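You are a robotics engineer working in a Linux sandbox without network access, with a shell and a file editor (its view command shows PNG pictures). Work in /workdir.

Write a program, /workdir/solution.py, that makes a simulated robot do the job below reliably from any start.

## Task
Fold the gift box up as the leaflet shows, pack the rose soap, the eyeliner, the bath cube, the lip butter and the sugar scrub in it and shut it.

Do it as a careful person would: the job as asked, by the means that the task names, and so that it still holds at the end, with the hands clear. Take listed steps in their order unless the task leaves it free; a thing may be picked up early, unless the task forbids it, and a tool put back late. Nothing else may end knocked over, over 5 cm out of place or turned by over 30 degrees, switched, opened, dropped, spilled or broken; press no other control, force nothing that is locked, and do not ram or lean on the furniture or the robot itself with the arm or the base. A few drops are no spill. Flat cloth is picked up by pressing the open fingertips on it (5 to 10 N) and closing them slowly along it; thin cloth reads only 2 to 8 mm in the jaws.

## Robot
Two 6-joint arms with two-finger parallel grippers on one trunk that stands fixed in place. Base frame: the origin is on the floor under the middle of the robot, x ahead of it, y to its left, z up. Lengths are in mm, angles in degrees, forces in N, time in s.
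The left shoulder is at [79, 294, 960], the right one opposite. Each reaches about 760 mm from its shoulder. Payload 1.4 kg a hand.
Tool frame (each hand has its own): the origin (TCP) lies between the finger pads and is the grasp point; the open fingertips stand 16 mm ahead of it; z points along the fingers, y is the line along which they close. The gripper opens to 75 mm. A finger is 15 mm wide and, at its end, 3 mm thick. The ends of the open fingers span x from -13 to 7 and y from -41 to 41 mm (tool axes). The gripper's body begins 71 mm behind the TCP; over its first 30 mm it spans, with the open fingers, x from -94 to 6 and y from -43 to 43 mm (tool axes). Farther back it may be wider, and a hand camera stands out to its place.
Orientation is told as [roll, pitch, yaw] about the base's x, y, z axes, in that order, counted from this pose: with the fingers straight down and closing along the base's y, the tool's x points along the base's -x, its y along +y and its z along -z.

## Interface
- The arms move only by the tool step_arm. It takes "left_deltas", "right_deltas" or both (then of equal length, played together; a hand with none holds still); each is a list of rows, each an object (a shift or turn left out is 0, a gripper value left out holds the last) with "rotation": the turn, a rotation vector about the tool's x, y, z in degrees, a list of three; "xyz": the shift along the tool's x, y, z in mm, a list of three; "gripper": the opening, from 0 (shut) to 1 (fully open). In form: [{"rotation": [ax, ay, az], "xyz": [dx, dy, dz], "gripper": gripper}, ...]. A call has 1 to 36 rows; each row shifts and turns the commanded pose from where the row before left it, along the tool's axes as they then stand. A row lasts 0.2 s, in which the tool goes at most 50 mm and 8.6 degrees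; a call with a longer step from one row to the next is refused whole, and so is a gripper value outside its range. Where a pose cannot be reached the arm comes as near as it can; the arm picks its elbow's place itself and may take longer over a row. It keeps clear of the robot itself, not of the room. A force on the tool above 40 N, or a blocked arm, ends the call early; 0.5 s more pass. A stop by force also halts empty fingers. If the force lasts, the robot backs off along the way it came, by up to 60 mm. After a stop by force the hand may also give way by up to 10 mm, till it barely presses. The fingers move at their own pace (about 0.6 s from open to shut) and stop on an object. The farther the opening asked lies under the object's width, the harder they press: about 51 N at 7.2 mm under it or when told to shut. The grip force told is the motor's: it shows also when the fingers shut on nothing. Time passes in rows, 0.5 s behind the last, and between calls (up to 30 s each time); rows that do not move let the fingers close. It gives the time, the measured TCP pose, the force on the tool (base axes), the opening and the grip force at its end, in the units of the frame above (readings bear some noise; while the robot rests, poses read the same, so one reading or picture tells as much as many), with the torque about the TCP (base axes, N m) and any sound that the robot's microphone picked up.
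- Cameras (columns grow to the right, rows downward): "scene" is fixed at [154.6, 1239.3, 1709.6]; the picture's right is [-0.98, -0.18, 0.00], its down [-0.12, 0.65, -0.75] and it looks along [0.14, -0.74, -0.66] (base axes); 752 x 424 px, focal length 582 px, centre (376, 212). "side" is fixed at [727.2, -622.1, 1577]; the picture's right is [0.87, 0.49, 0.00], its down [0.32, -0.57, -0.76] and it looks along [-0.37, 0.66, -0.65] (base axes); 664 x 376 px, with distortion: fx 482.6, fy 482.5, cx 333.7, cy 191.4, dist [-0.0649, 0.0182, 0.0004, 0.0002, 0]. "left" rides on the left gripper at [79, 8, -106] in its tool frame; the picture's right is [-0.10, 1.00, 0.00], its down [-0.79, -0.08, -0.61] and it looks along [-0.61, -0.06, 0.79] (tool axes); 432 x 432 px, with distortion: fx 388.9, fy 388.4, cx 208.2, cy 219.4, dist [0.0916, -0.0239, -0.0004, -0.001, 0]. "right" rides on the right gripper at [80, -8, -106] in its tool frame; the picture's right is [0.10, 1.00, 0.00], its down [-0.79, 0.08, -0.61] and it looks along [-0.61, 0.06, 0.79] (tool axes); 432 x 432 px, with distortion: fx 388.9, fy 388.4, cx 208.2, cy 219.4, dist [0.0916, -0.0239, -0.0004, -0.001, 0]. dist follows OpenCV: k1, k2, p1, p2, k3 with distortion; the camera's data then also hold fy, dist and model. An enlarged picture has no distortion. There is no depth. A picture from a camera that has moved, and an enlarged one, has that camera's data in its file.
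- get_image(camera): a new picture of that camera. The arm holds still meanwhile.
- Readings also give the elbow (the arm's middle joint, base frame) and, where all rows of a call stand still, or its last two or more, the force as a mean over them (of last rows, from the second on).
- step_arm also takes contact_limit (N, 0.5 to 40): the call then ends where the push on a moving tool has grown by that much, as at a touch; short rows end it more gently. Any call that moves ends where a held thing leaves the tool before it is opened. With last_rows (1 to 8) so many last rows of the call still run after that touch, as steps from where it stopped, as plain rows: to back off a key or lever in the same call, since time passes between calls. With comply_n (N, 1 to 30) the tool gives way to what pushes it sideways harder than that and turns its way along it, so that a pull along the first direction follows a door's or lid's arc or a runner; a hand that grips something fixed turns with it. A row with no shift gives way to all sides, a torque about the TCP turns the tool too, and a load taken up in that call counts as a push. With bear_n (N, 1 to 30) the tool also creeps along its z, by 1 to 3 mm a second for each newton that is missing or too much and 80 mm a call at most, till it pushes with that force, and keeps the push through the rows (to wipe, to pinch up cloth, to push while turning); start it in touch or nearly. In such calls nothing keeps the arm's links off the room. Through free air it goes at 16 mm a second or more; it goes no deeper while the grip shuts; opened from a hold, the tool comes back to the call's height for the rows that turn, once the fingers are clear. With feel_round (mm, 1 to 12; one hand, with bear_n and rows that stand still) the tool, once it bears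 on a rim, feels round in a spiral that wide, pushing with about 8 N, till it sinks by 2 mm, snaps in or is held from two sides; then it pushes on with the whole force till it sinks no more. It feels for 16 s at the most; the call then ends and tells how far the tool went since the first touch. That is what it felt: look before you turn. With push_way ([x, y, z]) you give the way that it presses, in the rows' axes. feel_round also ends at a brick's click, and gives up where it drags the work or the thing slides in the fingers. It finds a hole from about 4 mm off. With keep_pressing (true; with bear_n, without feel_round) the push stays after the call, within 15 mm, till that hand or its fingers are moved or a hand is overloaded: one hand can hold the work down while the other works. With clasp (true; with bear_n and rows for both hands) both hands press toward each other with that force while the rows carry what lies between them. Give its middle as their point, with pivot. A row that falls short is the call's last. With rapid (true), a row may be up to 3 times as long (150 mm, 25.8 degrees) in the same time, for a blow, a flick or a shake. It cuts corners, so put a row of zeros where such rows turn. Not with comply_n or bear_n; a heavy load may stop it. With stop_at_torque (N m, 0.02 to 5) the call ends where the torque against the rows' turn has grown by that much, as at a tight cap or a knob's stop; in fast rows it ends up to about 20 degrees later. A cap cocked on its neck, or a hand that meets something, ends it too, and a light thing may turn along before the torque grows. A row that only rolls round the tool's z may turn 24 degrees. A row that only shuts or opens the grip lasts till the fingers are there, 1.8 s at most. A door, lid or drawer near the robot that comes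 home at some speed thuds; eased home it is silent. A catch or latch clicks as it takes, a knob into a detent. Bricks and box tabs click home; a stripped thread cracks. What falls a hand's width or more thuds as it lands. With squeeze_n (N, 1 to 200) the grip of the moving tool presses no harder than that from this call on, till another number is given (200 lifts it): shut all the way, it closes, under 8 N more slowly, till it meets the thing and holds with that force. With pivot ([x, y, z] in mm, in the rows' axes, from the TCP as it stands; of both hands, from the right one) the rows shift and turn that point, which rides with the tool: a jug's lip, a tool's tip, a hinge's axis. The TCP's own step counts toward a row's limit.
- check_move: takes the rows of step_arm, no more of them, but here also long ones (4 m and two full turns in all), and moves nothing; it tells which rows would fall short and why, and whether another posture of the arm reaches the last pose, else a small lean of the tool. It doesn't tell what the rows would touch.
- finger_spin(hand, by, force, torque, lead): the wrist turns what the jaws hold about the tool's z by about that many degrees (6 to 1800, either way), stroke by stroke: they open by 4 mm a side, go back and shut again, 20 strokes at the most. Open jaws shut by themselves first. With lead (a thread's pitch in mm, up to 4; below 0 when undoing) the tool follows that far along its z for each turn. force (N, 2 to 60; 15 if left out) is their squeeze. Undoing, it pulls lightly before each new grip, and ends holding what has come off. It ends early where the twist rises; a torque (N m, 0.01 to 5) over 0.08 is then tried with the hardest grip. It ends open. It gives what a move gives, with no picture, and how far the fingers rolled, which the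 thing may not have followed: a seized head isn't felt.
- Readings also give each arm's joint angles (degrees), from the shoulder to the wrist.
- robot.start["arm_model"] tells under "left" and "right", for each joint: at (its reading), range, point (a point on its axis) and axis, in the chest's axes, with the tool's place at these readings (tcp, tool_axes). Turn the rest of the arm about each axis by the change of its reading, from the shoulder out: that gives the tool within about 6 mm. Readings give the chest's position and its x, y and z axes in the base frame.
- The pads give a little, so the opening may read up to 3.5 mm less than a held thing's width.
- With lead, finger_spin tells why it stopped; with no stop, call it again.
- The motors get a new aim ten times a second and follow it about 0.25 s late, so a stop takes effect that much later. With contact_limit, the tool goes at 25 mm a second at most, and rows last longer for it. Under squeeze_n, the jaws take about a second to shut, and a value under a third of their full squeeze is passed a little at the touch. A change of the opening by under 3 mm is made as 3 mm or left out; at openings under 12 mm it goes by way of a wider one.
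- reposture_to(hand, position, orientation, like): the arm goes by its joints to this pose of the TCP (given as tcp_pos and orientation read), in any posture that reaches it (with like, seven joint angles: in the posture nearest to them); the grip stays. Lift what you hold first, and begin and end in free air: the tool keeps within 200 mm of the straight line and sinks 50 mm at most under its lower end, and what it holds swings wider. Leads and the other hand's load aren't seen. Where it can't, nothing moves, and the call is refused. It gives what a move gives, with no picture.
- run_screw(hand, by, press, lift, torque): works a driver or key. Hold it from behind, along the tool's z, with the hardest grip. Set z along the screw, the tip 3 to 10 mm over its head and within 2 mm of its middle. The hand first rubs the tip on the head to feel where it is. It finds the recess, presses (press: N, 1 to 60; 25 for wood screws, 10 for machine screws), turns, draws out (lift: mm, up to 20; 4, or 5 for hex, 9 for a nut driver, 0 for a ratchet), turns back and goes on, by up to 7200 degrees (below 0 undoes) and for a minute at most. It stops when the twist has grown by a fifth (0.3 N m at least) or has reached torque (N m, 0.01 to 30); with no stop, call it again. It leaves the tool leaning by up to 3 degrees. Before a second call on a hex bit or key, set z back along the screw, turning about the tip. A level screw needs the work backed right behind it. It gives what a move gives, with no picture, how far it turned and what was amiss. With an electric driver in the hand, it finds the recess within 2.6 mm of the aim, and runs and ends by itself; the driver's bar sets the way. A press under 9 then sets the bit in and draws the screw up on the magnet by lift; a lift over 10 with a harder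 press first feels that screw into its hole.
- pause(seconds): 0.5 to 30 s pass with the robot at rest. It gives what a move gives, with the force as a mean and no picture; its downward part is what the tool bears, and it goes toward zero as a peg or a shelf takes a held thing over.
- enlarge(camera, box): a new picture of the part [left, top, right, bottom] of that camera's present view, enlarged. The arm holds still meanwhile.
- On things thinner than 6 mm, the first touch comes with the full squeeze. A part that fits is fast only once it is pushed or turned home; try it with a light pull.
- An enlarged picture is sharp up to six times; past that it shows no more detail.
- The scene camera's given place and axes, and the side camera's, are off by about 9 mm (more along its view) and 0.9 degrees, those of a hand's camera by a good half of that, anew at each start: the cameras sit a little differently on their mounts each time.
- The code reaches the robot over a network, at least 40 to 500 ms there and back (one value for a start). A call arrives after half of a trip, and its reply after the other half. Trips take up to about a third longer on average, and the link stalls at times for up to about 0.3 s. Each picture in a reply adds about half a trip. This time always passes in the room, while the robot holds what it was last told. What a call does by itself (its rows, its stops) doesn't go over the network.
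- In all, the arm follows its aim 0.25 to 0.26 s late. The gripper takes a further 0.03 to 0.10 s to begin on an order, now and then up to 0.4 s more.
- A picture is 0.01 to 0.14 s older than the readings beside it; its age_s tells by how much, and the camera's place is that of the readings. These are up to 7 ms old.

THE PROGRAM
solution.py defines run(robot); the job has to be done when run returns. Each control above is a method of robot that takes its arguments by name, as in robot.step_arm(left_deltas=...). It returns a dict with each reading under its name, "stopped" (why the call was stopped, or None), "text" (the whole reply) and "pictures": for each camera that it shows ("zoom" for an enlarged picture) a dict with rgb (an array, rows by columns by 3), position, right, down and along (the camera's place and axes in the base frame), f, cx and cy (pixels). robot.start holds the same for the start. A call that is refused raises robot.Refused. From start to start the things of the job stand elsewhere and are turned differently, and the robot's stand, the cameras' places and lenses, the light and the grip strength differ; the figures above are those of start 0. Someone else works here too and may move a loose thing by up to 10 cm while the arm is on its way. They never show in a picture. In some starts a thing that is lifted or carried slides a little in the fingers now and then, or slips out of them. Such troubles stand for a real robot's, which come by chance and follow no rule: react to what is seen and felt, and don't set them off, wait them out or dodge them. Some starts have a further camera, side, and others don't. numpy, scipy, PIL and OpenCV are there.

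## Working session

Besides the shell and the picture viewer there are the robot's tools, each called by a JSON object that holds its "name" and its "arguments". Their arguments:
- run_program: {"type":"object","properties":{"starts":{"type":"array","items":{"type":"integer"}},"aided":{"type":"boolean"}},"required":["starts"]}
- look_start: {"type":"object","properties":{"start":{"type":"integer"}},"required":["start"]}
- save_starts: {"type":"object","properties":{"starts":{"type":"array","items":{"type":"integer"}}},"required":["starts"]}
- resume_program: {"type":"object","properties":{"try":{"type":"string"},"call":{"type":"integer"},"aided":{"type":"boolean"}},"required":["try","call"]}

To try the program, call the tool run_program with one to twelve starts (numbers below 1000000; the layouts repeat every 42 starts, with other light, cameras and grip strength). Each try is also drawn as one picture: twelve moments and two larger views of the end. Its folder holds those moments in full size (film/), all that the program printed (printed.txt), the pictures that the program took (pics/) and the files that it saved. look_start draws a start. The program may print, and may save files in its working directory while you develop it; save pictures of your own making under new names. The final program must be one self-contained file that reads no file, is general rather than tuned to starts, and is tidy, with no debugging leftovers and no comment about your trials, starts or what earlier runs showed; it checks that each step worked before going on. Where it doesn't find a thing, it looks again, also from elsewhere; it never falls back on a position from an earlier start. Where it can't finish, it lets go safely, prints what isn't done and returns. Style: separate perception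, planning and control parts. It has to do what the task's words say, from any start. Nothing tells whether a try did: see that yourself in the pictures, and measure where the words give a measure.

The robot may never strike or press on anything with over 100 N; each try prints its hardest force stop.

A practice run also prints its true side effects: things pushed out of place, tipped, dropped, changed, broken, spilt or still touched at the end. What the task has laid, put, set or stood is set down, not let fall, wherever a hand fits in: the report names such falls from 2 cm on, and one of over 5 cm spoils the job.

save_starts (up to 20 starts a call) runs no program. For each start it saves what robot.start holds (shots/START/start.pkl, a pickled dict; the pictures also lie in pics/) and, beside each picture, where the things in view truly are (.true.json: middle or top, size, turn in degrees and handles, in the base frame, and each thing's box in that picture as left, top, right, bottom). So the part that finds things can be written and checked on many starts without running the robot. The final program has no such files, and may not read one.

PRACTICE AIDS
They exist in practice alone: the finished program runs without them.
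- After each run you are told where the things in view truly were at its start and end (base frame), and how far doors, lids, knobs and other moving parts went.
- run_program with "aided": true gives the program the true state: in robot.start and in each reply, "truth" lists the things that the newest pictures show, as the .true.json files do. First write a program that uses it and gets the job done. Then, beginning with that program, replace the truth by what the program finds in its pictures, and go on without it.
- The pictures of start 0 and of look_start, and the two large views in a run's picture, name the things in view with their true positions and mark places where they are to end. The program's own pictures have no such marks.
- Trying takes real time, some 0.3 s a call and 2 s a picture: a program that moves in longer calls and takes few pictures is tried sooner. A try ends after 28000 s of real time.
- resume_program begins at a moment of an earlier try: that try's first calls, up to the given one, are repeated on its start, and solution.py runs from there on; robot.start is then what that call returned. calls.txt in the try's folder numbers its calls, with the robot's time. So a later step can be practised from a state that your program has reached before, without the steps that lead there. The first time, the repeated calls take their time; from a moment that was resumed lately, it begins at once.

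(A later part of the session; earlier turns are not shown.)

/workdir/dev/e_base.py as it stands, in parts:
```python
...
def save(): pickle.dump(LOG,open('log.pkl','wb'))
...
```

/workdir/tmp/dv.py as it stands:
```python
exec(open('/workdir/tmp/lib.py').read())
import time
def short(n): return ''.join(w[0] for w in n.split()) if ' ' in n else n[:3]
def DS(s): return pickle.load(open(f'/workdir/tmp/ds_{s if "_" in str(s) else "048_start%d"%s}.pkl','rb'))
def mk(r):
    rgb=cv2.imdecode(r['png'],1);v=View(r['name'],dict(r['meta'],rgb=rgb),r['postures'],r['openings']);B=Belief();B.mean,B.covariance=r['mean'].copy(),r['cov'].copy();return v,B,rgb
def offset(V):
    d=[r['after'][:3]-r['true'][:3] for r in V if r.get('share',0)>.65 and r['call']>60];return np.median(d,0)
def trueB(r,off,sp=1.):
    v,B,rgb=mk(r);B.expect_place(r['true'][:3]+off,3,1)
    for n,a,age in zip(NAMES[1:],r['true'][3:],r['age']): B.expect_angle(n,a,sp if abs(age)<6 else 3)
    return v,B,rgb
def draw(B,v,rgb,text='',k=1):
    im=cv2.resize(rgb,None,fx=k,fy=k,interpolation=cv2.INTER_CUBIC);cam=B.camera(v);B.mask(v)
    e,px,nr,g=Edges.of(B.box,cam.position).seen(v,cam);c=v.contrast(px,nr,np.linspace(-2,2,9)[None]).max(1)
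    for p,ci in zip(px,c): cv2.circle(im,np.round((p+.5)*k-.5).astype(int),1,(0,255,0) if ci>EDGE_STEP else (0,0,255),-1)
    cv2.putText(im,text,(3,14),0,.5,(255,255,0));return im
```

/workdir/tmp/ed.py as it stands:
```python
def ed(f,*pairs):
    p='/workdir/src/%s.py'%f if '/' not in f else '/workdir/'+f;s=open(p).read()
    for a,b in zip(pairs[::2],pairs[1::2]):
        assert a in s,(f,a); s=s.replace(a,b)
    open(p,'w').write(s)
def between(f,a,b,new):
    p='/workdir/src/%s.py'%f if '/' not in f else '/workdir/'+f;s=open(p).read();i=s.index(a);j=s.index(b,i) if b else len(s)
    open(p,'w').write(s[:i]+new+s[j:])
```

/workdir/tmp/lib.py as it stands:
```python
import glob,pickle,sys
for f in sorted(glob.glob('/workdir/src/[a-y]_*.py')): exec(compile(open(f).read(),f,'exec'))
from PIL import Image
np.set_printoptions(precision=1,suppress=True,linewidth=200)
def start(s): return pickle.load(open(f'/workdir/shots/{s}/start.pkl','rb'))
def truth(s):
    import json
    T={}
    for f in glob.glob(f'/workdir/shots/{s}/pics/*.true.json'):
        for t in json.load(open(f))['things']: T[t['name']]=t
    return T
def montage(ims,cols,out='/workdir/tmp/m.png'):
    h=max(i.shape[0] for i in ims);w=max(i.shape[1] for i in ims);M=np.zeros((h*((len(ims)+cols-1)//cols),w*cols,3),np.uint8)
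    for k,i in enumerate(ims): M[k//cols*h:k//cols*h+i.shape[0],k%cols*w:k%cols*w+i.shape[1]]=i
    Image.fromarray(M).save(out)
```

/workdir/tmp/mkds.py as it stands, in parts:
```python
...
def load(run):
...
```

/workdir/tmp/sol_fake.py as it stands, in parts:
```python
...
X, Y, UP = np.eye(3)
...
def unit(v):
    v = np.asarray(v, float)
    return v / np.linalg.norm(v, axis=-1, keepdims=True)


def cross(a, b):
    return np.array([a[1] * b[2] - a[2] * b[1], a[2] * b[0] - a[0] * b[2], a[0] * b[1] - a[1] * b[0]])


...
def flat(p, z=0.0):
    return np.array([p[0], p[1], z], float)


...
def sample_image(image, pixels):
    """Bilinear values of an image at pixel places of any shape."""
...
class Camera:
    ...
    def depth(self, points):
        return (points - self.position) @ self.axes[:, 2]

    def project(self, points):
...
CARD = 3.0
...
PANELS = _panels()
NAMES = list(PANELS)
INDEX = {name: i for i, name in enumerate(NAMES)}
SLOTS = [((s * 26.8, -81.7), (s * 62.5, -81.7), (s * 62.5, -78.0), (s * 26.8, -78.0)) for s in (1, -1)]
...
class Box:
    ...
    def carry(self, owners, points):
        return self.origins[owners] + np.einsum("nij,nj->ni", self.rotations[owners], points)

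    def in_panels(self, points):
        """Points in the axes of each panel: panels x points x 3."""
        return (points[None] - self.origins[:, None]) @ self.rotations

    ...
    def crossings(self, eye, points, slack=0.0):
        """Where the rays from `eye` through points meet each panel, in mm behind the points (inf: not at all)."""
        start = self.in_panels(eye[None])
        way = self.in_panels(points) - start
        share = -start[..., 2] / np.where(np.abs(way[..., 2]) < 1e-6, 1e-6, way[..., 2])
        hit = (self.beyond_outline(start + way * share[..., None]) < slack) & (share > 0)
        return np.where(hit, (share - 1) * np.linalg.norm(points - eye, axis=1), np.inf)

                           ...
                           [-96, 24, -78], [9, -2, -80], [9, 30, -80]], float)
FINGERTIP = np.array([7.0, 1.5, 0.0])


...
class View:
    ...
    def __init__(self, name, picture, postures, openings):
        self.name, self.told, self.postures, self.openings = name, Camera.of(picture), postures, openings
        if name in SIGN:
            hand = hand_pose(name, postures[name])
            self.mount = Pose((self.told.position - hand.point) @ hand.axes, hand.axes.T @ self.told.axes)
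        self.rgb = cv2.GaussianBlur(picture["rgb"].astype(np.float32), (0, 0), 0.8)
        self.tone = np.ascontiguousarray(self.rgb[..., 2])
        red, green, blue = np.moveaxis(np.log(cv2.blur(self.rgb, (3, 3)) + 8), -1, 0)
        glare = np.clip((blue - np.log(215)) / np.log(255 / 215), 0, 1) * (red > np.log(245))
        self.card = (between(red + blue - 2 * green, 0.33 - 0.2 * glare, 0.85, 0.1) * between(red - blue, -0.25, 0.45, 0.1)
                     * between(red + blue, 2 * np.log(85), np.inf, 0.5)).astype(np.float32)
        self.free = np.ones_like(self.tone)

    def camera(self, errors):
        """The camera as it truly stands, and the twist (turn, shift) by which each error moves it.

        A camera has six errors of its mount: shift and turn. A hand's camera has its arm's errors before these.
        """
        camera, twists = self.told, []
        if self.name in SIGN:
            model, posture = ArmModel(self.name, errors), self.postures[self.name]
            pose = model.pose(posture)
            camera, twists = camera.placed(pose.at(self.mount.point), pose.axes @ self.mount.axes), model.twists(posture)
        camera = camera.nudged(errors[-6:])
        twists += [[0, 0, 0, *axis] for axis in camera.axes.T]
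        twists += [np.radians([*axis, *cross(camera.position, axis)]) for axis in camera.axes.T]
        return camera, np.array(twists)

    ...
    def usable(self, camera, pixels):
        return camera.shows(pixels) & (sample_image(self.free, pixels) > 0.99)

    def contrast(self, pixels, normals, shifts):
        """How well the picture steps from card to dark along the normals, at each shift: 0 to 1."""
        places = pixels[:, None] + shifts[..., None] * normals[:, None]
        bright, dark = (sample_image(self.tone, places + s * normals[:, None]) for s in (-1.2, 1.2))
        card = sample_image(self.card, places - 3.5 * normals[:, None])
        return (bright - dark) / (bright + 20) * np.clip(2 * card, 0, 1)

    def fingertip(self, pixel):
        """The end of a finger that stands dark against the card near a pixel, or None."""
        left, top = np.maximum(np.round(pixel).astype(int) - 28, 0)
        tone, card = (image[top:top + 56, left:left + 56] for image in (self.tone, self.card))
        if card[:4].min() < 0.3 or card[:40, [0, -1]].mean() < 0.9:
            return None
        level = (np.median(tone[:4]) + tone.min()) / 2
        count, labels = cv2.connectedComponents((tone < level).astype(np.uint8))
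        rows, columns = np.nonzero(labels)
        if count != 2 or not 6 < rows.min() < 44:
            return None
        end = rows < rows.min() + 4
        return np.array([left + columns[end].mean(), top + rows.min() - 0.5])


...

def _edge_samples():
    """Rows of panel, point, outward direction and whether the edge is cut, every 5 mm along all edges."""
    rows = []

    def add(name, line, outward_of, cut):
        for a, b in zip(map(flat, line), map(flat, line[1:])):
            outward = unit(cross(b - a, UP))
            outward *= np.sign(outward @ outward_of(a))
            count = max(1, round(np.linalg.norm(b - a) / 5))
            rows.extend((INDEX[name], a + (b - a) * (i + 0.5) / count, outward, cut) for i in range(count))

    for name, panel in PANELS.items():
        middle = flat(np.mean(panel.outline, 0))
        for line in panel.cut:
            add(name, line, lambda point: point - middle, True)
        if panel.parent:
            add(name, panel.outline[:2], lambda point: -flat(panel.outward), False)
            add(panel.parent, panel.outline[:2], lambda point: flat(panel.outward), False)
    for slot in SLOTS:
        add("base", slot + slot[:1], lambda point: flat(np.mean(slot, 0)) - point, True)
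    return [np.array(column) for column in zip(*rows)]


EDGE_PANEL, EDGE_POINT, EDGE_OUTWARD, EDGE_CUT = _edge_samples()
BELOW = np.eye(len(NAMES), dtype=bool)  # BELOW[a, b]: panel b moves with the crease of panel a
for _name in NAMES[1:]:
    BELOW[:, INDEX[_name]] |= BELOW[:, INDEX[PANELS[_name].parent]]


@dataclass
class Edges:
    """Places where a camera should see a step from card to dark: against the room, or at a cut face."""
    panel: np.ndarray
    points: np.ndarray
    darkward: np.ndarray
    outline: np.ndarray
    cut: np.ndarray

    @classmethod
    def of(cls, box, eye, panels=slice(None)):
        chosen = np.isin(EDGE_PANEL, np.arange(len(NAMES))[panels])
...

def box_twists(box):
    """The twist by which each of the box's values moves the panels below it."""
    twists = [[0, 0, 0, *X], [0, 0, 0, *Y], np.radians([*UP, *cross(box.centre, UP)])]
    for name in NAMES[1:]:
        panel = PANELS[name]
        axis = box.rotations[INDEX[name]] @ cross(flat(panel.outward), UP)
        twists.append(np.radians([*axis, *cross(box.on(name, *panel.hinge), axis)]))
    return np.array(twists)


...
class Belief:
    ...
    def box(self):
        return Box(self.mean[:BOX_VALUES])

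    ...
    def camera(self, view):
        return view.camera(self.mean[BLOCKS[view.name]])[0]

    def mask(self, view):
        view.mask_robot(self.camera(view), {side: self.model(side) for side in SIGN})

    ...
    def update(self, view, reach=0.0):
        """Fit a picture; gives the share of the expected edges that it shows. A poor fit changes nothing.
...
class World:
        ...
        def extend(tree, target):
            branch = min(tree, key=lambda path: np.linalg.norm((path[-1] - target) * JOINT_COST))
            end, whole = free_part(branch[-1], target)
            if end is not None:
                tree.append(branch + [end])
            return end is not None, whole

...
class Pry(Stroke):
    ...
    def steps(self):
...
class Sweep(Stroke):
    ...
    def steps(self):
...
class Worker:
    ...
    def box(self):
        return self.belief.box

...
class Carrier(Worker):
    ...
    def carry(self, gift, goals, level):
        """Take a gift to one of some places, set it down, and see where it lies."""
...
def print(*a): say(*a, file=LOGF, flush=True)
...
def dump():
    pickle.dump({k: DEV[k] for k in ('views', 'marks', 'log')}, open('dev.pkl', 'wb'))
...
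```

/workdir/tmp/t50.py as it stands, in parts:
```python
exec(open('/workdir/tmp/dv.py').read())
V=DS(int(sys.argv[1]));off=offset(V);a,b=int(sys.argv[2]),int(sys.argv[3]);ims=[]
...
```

View /workdir/tmp/m.png

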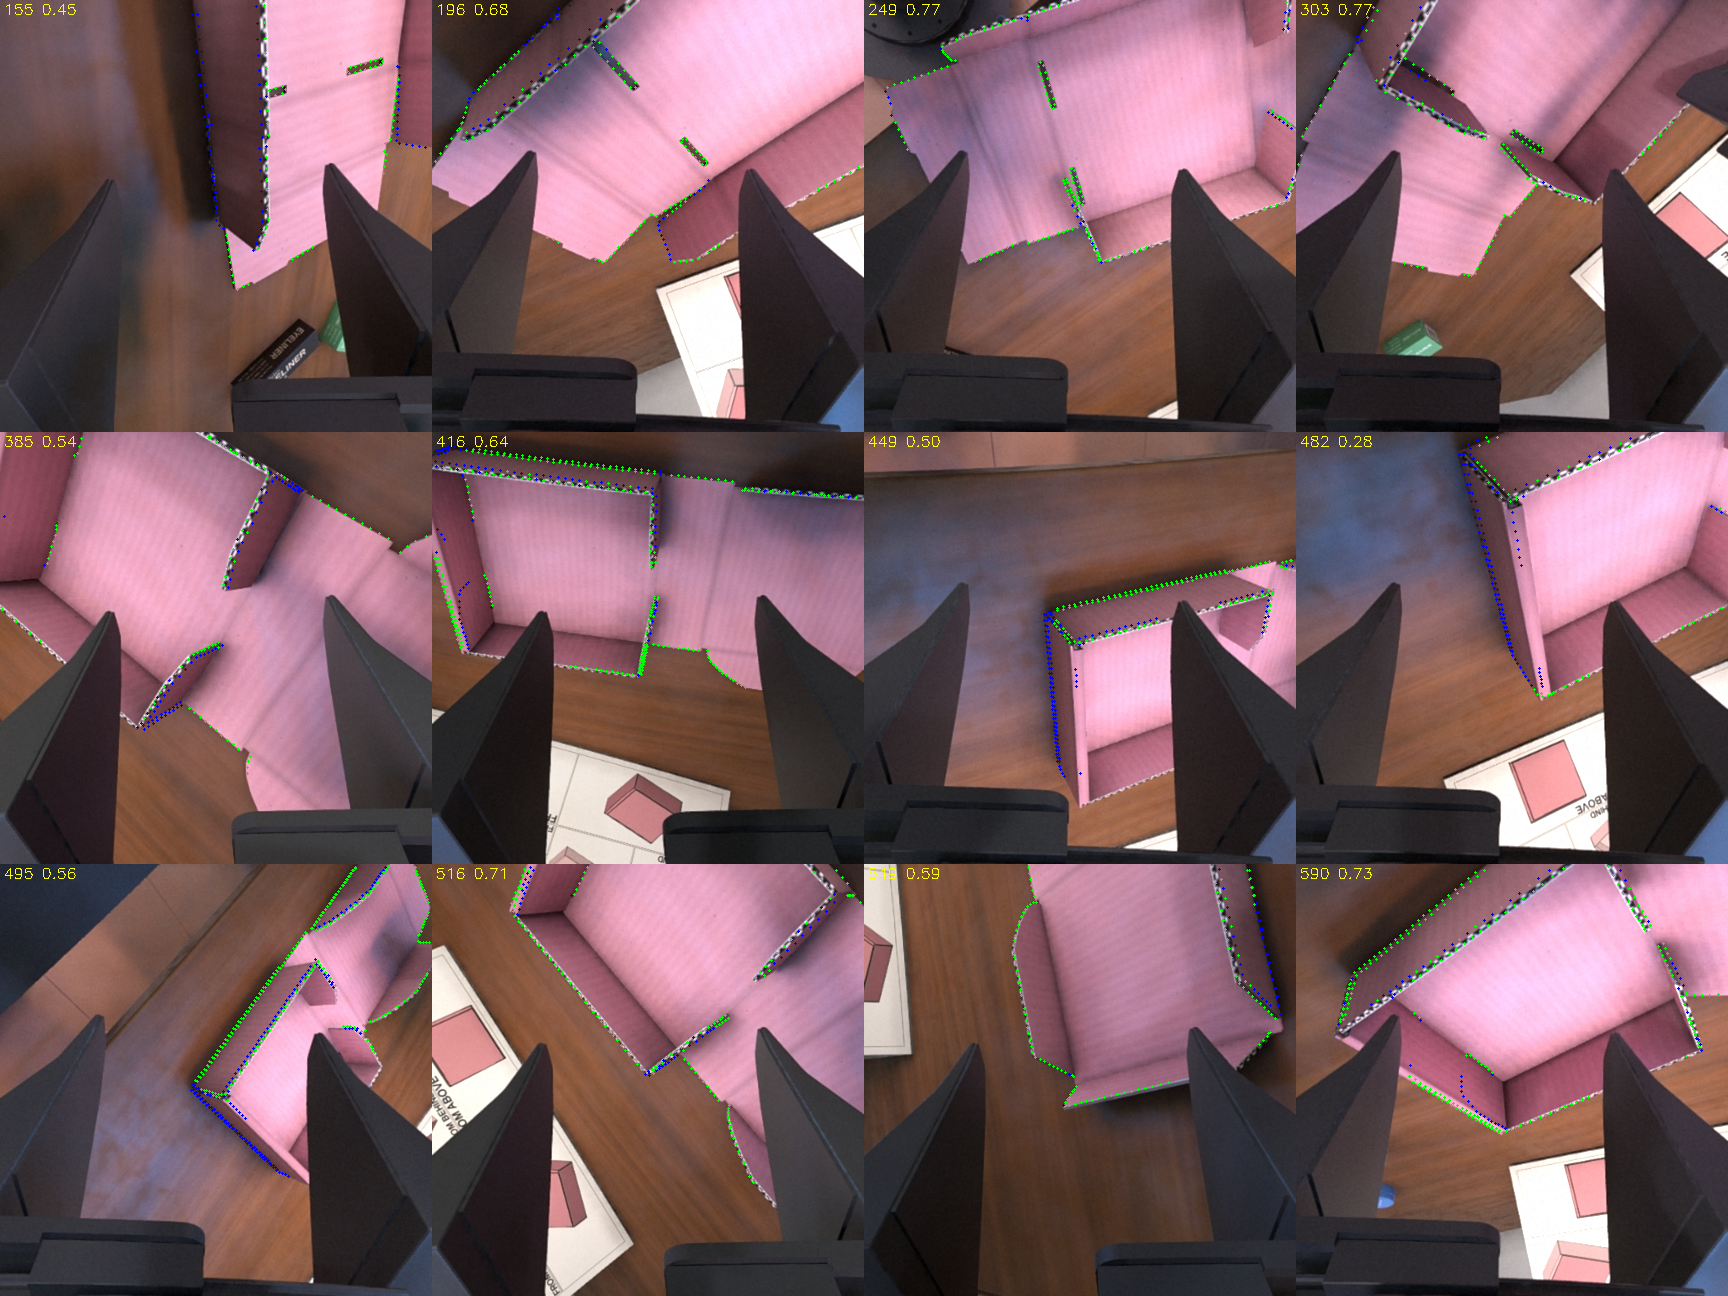

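```bash
cd /workdir; cat > tmp/t51.py <<'E'
exec(open('/workdir/tmp/dv.py').read())
ims=[]
for s,c,name in ((41,155,0),(41,449,0),(1,560,0),(18,600,0),(21,330,0),(21,500,'scene')):
    r=min([r for r in DS(s) if 'gift' not in r and (r['name']=='scene')==(name=='scene') and r['group']],key=lambda r:abs(r['call']-c))
    v,B,rgb=mk(r);lg=np.log(v.rgb+8);P=lg[...,0]+lg[...,2]-2*lg[...,1];Q=lg[...,0]-lg[...,2]
    g=lambda x:np.repeat(np.clip(x*255,0,255).astype(np.uint8)[...,None],3,2)
    ims.append(np.vstack([x[:400,-432-(x.shape[1]-432)//2:][:,:432] for x in (rgb,g(P/.9+.1),g(v.card))]))
montage(ims[:3],3,'/workdir/tmp/m.png');montage(ims[3:],3,'/workdir/tmp/m2.png')
E
python3 tmp/t51.py
```

```text
(no output)
```

View /workdir/tmp/m.png

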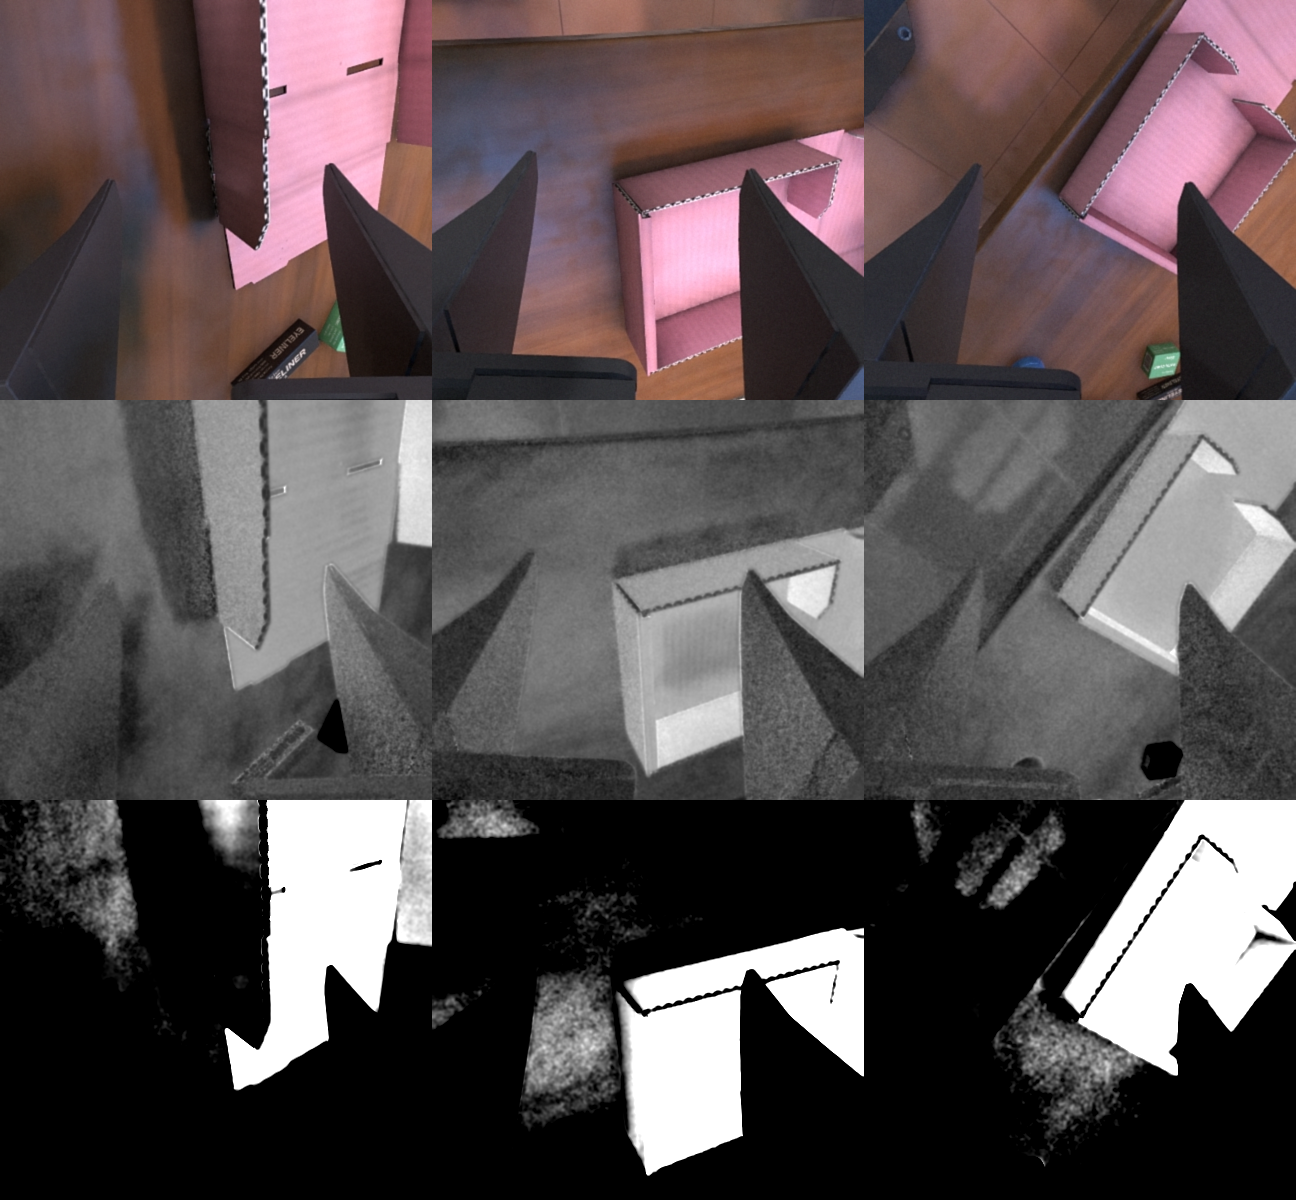

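View /workdir/tmp/m2.png

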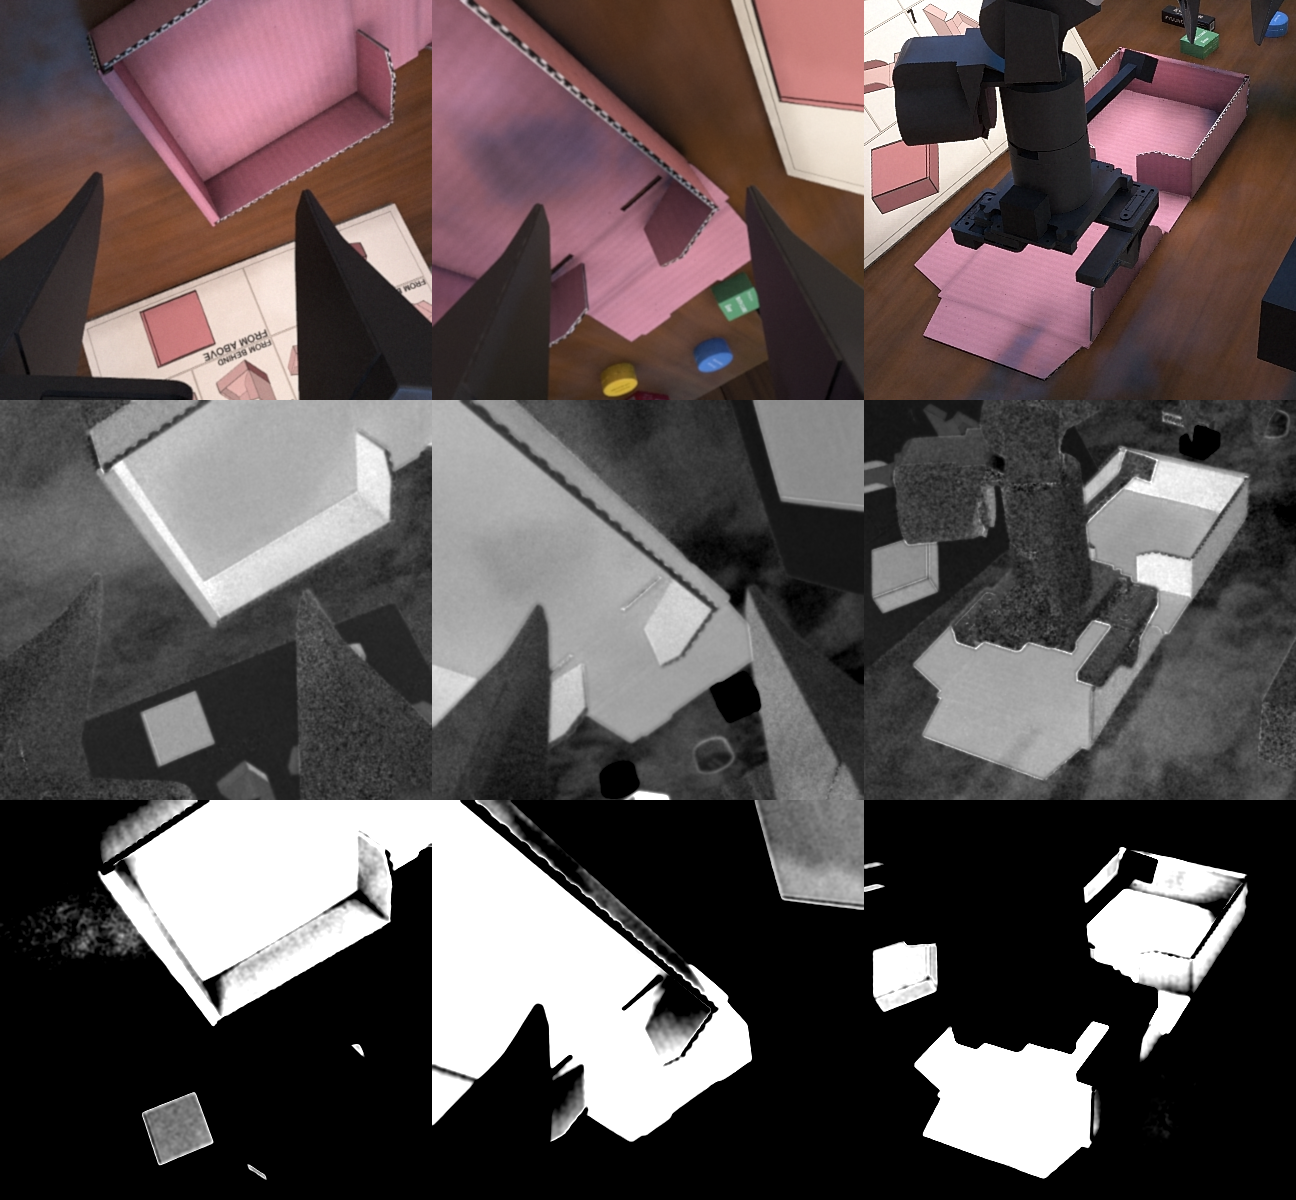

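```bash
cd /workdir; cp -r src tmp/src_ctx9; cat > tmp/p1.py <<'E'
exec(open('/workdir/tmp/ed.py').read())
between('d_views','        self.tone = np.ascontiguousarray','    def camera(self','''        self.tone = np.ascontiguousarray(self.rgb[..., 2])
        glare = np.clip((self.tone - 205) / 50, 0, 1) * (self.rgb[..., 0] > 242)
        self.pinkness = cv2.blur(np.log(self.rgb + 8) @ PINK + 0.2 * glare * (self.rgb[..., 1] < 0.93 * self.tone), (3, 3))
        relative = (self.rgb + 8) / cv2.GaussianBlur(self.rgb + 8, (0, 0), 4)
        self.detail = np.dstack([relative @ PINK, relative[..., 1]])
        self.free = np.ones_like(self.tone)

''')
ed('d_views','FINGERTIP = np.array([7.0, 1.5, 0.0])','FINGERTIP = np.array([7.0, 1.5, 0.0])\nPINK = np.array([1, -2, 1], np.float32)')
between('d_views','    def contrast(self','    def fingertip','''    def steps(self, pixels, normals, shifts):
        """How much pinkness and brightness fall along the normals, at each shift from some pixels."""
        along = normals[:, ::-1] * [1, -1]
        places = pixels[:, None] + shifts[..., None] * normals[:, None]
        taps = np.array([[s * normals + t * along for t in (-2.5, 0, 2.5)] for s in (-1.3, 1.3)])
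        before, after = sample_image(self.detail, places + taps[..., None, :]).mean(1)
        return before - after

''')
ed('d_views','''tone, card = (image[top:top + 56, left:left + 56] for image in (self.tone, self.card))
        if card[:4].min() < 0.3 or card[:40, [0, -1]].mean() < 0.9:''','''tone, pinkness = (image[top:top + 56, left:left + 56] for image in (self.tone, self.pinkness))
        card = (pinkness > 0.33) & (tone > 75)
        if not card[:4].all() or card[:40, [0, -1]].mean() < 0.9:''')
between('d_views','def _edge_samples','def box_twists','''def _edge_samples():
    """Rows of panel, point, outward direction and crease (0 for a cut edge), every 6 mm along all edges."""
    rows = []

    def add(name, line, outward_of, crease=0):
        for a, b in zip(map(flat, line), map(flat, line[1:])):
            outward = unit(cross(b - a, UP))
            outward *= np.sign(outward @ outward_of(a))
            count = max(1, round(np.linalg.norm(b - a) / 6))
            rows.extend((INDEX[name], a + (b - a) * (i + 0.5) / count, outward, crease) for i in range(count))

    for name, panel in PANELS.items():
        middle = flat(np.mean(panel.outline, 0))
        for line in panel.cut:
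            add(name, line, lambda point: point - middle)
        if panel.parent:
            add(name, panel.outline[:2], lambda point: -flat(panel.outward), INDEX[name])
            add(panel.parent, panel.outline[:2], lambda point: flat(panel.outward), INDEX[name])
    for slot in SLOTS:
        add("base", slot + slot[:1], lambda point: flat(np.mean(slot, 0)) - point)
    return [np.array(column) for column in zip(*rows)]


EDGE_PANEL, EDGE_POINT, EDGE_OUTWARD, EDGE_CREASE = _edge_samples()
BELOW = np.eye(len(NAMES), dtype=bool)  # BELOW[a, b]: panel b moves with the crease of panel a
for _name in NAMES[1:]:
    BELOW[:, INDEX[_name]] |= BELOW[:, INDEX[PANELS[_name].parent]]
OUTLINE, CUT_FACE, SHADE = range(3)


@dataclass
class Edges:
    """Places where a camera should see a face of the card end: against the room, at a cut face, or against a darker face.

    The less a face looks upward, the darker it is; `shade` tells by how much the far side of an edge is darker.
    """
    panel: np.ndarray
    points: np.ndarray
    away: np.ndarray
    kind: np.ndarray
    shade: np.ndarray
    cut: np.ndarray

    @classmethod
    def of(cls, box, eye, panels=None):
        chosen = slice(None) if panels is None else panels[EDGE_PANEL]
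        panel, cut = EDGE_PANEL[chosen], EDGE_CREASE[chosen] == 0
        inner = np.sign(box.in_panels(eye[None])[:, :, 2])
        faces = box.rotations[:, :, 2] * inner
        outward, face = np.einsum("nij,nj->ni", box.rotations[panel], EDGE_OUTWARD[chosen]), faces[panel]
        mitre = np.tan(np.radians(np.r_[0, np.clip(box.values[3:], 0, 110)] / 2))[EDGE_CREASE[chosen], None] * CARD / 2
        middle = box.carry(panel, EDGE_POINT[chosen]) - outward * mitre * np.where(inner[panel] > 0, 1, -0.4)
        sight = unit(eye - middle)
        facing, cut_seen = (face * sight).sum(1), (outward * sight).sum(1) * cut
        away = unit(outward * facing[:, None] - face * (outward * sight).sum(1, keepdims=True) + 1e-9)
        near, far = middle + face * CARD / 2, middle - face * CARD / 2
        within = box.crossings(eye, near - 1.2 * away)
        beyond = box.crossings(eye, np.where(cut_seen[:, None] > 0, far, near) + away * (2.5 - cut[:, None]))
        open_air, gap = np.isinf(beyond.min(0)), beyond.min(0)
        shown = (within.argmin(0) == panel) & np.isfinite(within.min(0)) & ((gap > 0) | ~cut & (gap > -12))
        behind = np.where(open_air, 0, faces[beyond.argmin(0), 2].clip(0))
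        shade, slot, strip = face[:, 2].clip(0) - behind, cut & (panel == 0), cut_seen > 0.35
        kind = np.select([slot, open_air, strip], [SHADE, OUTLINE, CUT_FACE], SHADE)
        shade = np.select([slot, strip], [1, face[:, 2].clip(0)], shade)
        first = shown & ((kind != SHADE) | (np.where(cut, np.abs(shade), shade) > 0.3))
        second = strip & ~slot & ~open_air & (gap > 1) & (box.crossings(eye, middle + outward).min(0) > -2)
        parts = ((panel, panel), (near, far), (away, -away), (kind, 0 * kind + CUT_FACE), (shade, behind), (cut, cut))
        return cls(*[np.concatenate([a[first], b[second]]) for a, b in parts])

    def only(self, keep):
        return Edges(*[values[keep] for values in vars(self).values()])

    def seen(self, view, camera):
        """The edges that lie in the picture, their pixels and normals there, and how far they move there for each mm."""
        pixels = camera.project(self.points)
        keep = view.usable(camera, pixels) & (camera.depth(self.points) > 40)
        edges = self.only(keep)
        slopes = (camera.project(edges.points[:, None] + np.eye(3)) - pixels[keep, None]).transpose(0, 2, 1)
        normals = unit(np.einsum("nij,nj->ni", slopes, edges.away) + 1e-9)
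        return edges, pixels[keep], normals, np.einsum("ni,nij->nj", normals, slopes)


''')
E
python3 tmp/p1.py
cat > tmp/t52.py <<'E'
# reference fits with the OLD code and the true state
import glob,pickle,sys
src=open('/workdir/tmp/dv.py').read().replace("exec(open('/workdir/tmp/lib.py').read())","exec(open('/workdir/tmp/lib.py').read().replace('/workdir/src','/workdir/tmp/src_ctx9'))")
exec(src)
from multiprocessing import Pool
def one(s):
    V=DS(s);off=offset(V);out={}
    for i,r in enumerate(V):
        if 'gift' in r or r['call']<30: continue
        v,B,rgb=trueB(r,off,.4);B._search_angles=lambda*a:{};sh=B.update(v);out[i]=(sh,B.mean)
    return out
S=(41,1,18,21,12);pickle.dump(dict(zip(S,Pool(2).map(one,S,1))),open('/workdir/tmp/ref.pkl','wb'))
E
time OMP_NUM_THREADS=1 python3 tmp/t52.py
cat > tmp/t53.py <<'E'
exec(open('/workdir/tmp/dv.py').read())
REF=pickle.load(open('/workdir/tmp/ref.pkl','rb'));R=[];T=[]
for s,ref in REF.items():
    V=DS(s)
    for i,(sh,m) in list(ref.items())[::2]:
        if sh<.5: continue
        v,B,rgb=mk(V[i]);B.mean=m;B.mask(v);cam=B.camera(v);t=time.time();E=Edges.of(B.box,cam.position);T.append(time.time()-t);e,px,nr,g=E.seen(v,cam)
        shifts=np.arange(-3,3.1,.5);st=v.steps(px,nr,shifts[None]);w=np.stack([(e.kind!=SHADE)*4,e.shade],1);b=(st*w[:,None]).sum(2).argmax(1);q=px+shifts[b,None]*nr
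        R.append(np.c_[np.full(len(b),s),e.kind,e.shade,e.cut,st[np.arange(len(b)),b],shifts[b],sample_image(v.pinkness,q-3.5*nr),sample_image(v.pinkness,q+4*nr),np.full(len(b),v.name=='scene')])
R=np.vstack(R);np.save('/workdir/tmp/st.npy',R);print(len(R),np.mean(T),len(EDGE_PANEL));np.set_printoptions(precision=2)
for k in range(3):
  for cut in (1,0):
    for lo,hi in ((-1.1,-.7),(-.7,-.3),(-.3,.3),(.3,.7),(.7,1.1)):
        x=R[(R[:,1]==k)&(R[:,3]==cut)&(R[:,2]>lo)&(R[:,2]<=hi)]
        if len(x)>100: print('OCS'[k],cut,lo,len(x),*[n+str(np.percentile(x[:,c],(10,50,90))) for n,c in (('dP',4),('dL',5),('sh',6),('in',7),('out',8))])
E
python3 tmp/t53.py
```

```text
65404 0.004594883403262576 955
O 1 -0.3 6793 dP[0.1  0.21 0.33] dL[-0.6  -0.29  0.09] sh[-3.  -1.   0.5] in[0.45 0.57 0.68] out[0.06 0.15 0.24]
O 1 0.3 493 dP[0.1  0.19 0.27] dL[-0.3  -0.07  0.28] sh[-3. -1.  0.] in[0.45 0.56 0.59] out[0.06 0.13 0.19]
O 1 0.7 22437 dP[0.   0.06 0.11] dL[0.25 0.42 0.61] sh[-1.   0.   0.5] in[0.44 0.49 0.52] out[0.07 0.18 0.31]
O 0 -0.3 1135 dP[0.08 0.15 0.25] dL[-0.35 -0.01  0.2 ] sh[-1.5 -0.5  1. ] in[0.39 0.57 0.75] out[0.07 0.15 0.27]
O 0 0.7 1445 dP[0.02 0.1  0.23] dL[-0.32  0.16  0.38] sh[-2.  -0.5  2.5] in[0.42 0.51 0.57] out[0.07 0.19 0.32]
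C 1 -0.3 9937 dP[0.09 0.2  0.35] dL[-0.6  -0.27  0.04] sh[-2.   0.5  2.5] in[0.37 0.48 0.75] out[0.18 0.4  0.52]
C 1 0.3 159 dP[0.02 0.13 0.27] dL[-0.33 -0.01  0.18] sh[-3.  -0.5  3. ] in[0.32 0.48 0.57] out[0.24 0.39 0.56]
C 1 0.7 7759 dP[0.06 0.18 0.27] dL[-0.37 -0.07  0.2 ] sh[-2.5 -1.   0.5] in[0.46 0.52 0.57] out[0.17 0.37 0.64]
S 1 -1.1 4221 dP[0.03 0.11 0.2 ] dL[-0.55 -0.31 -0.12] sh[-1.   0.   1.5] in[0.49 0.74 0.82] out[0.46 0.52 0.57]
S 1 -0.7 125 dP[-0.02  0.02  0.06] dL[-0.36 -0.1  -0.03] sh[-2.3  0.5  3. ] in[0.43 0.53 0.62] out[0.33 0.5  0.56]
S 1 0.7 1982 dP[-0.19 -0.08  0.  ] dL[0.28 0.51 0.66] sh[-1.  -0.5  0.5] in[0.45 0.5  0.55] out[0.41 0.49 0.8 ]
S 0 0.3 862 dP[-0.07 -0.03  0.  ] dL[0.03 0.12 0.27] sh[-3.  -0.5  1.5] in[0.44 0.52 0.57] out[0.45 0.56 0.61]
S 0 0.7 7972 dP[-0.15 -0.07 -0.01] dL[0.08 0.26 0.52] sh[-2.5  0.   1.5] in[0.38 0.52 0.57] out[0.49 0.64 0.77]
real	1m4.735s
user	2m1.956s
sys	0m4.183s
```

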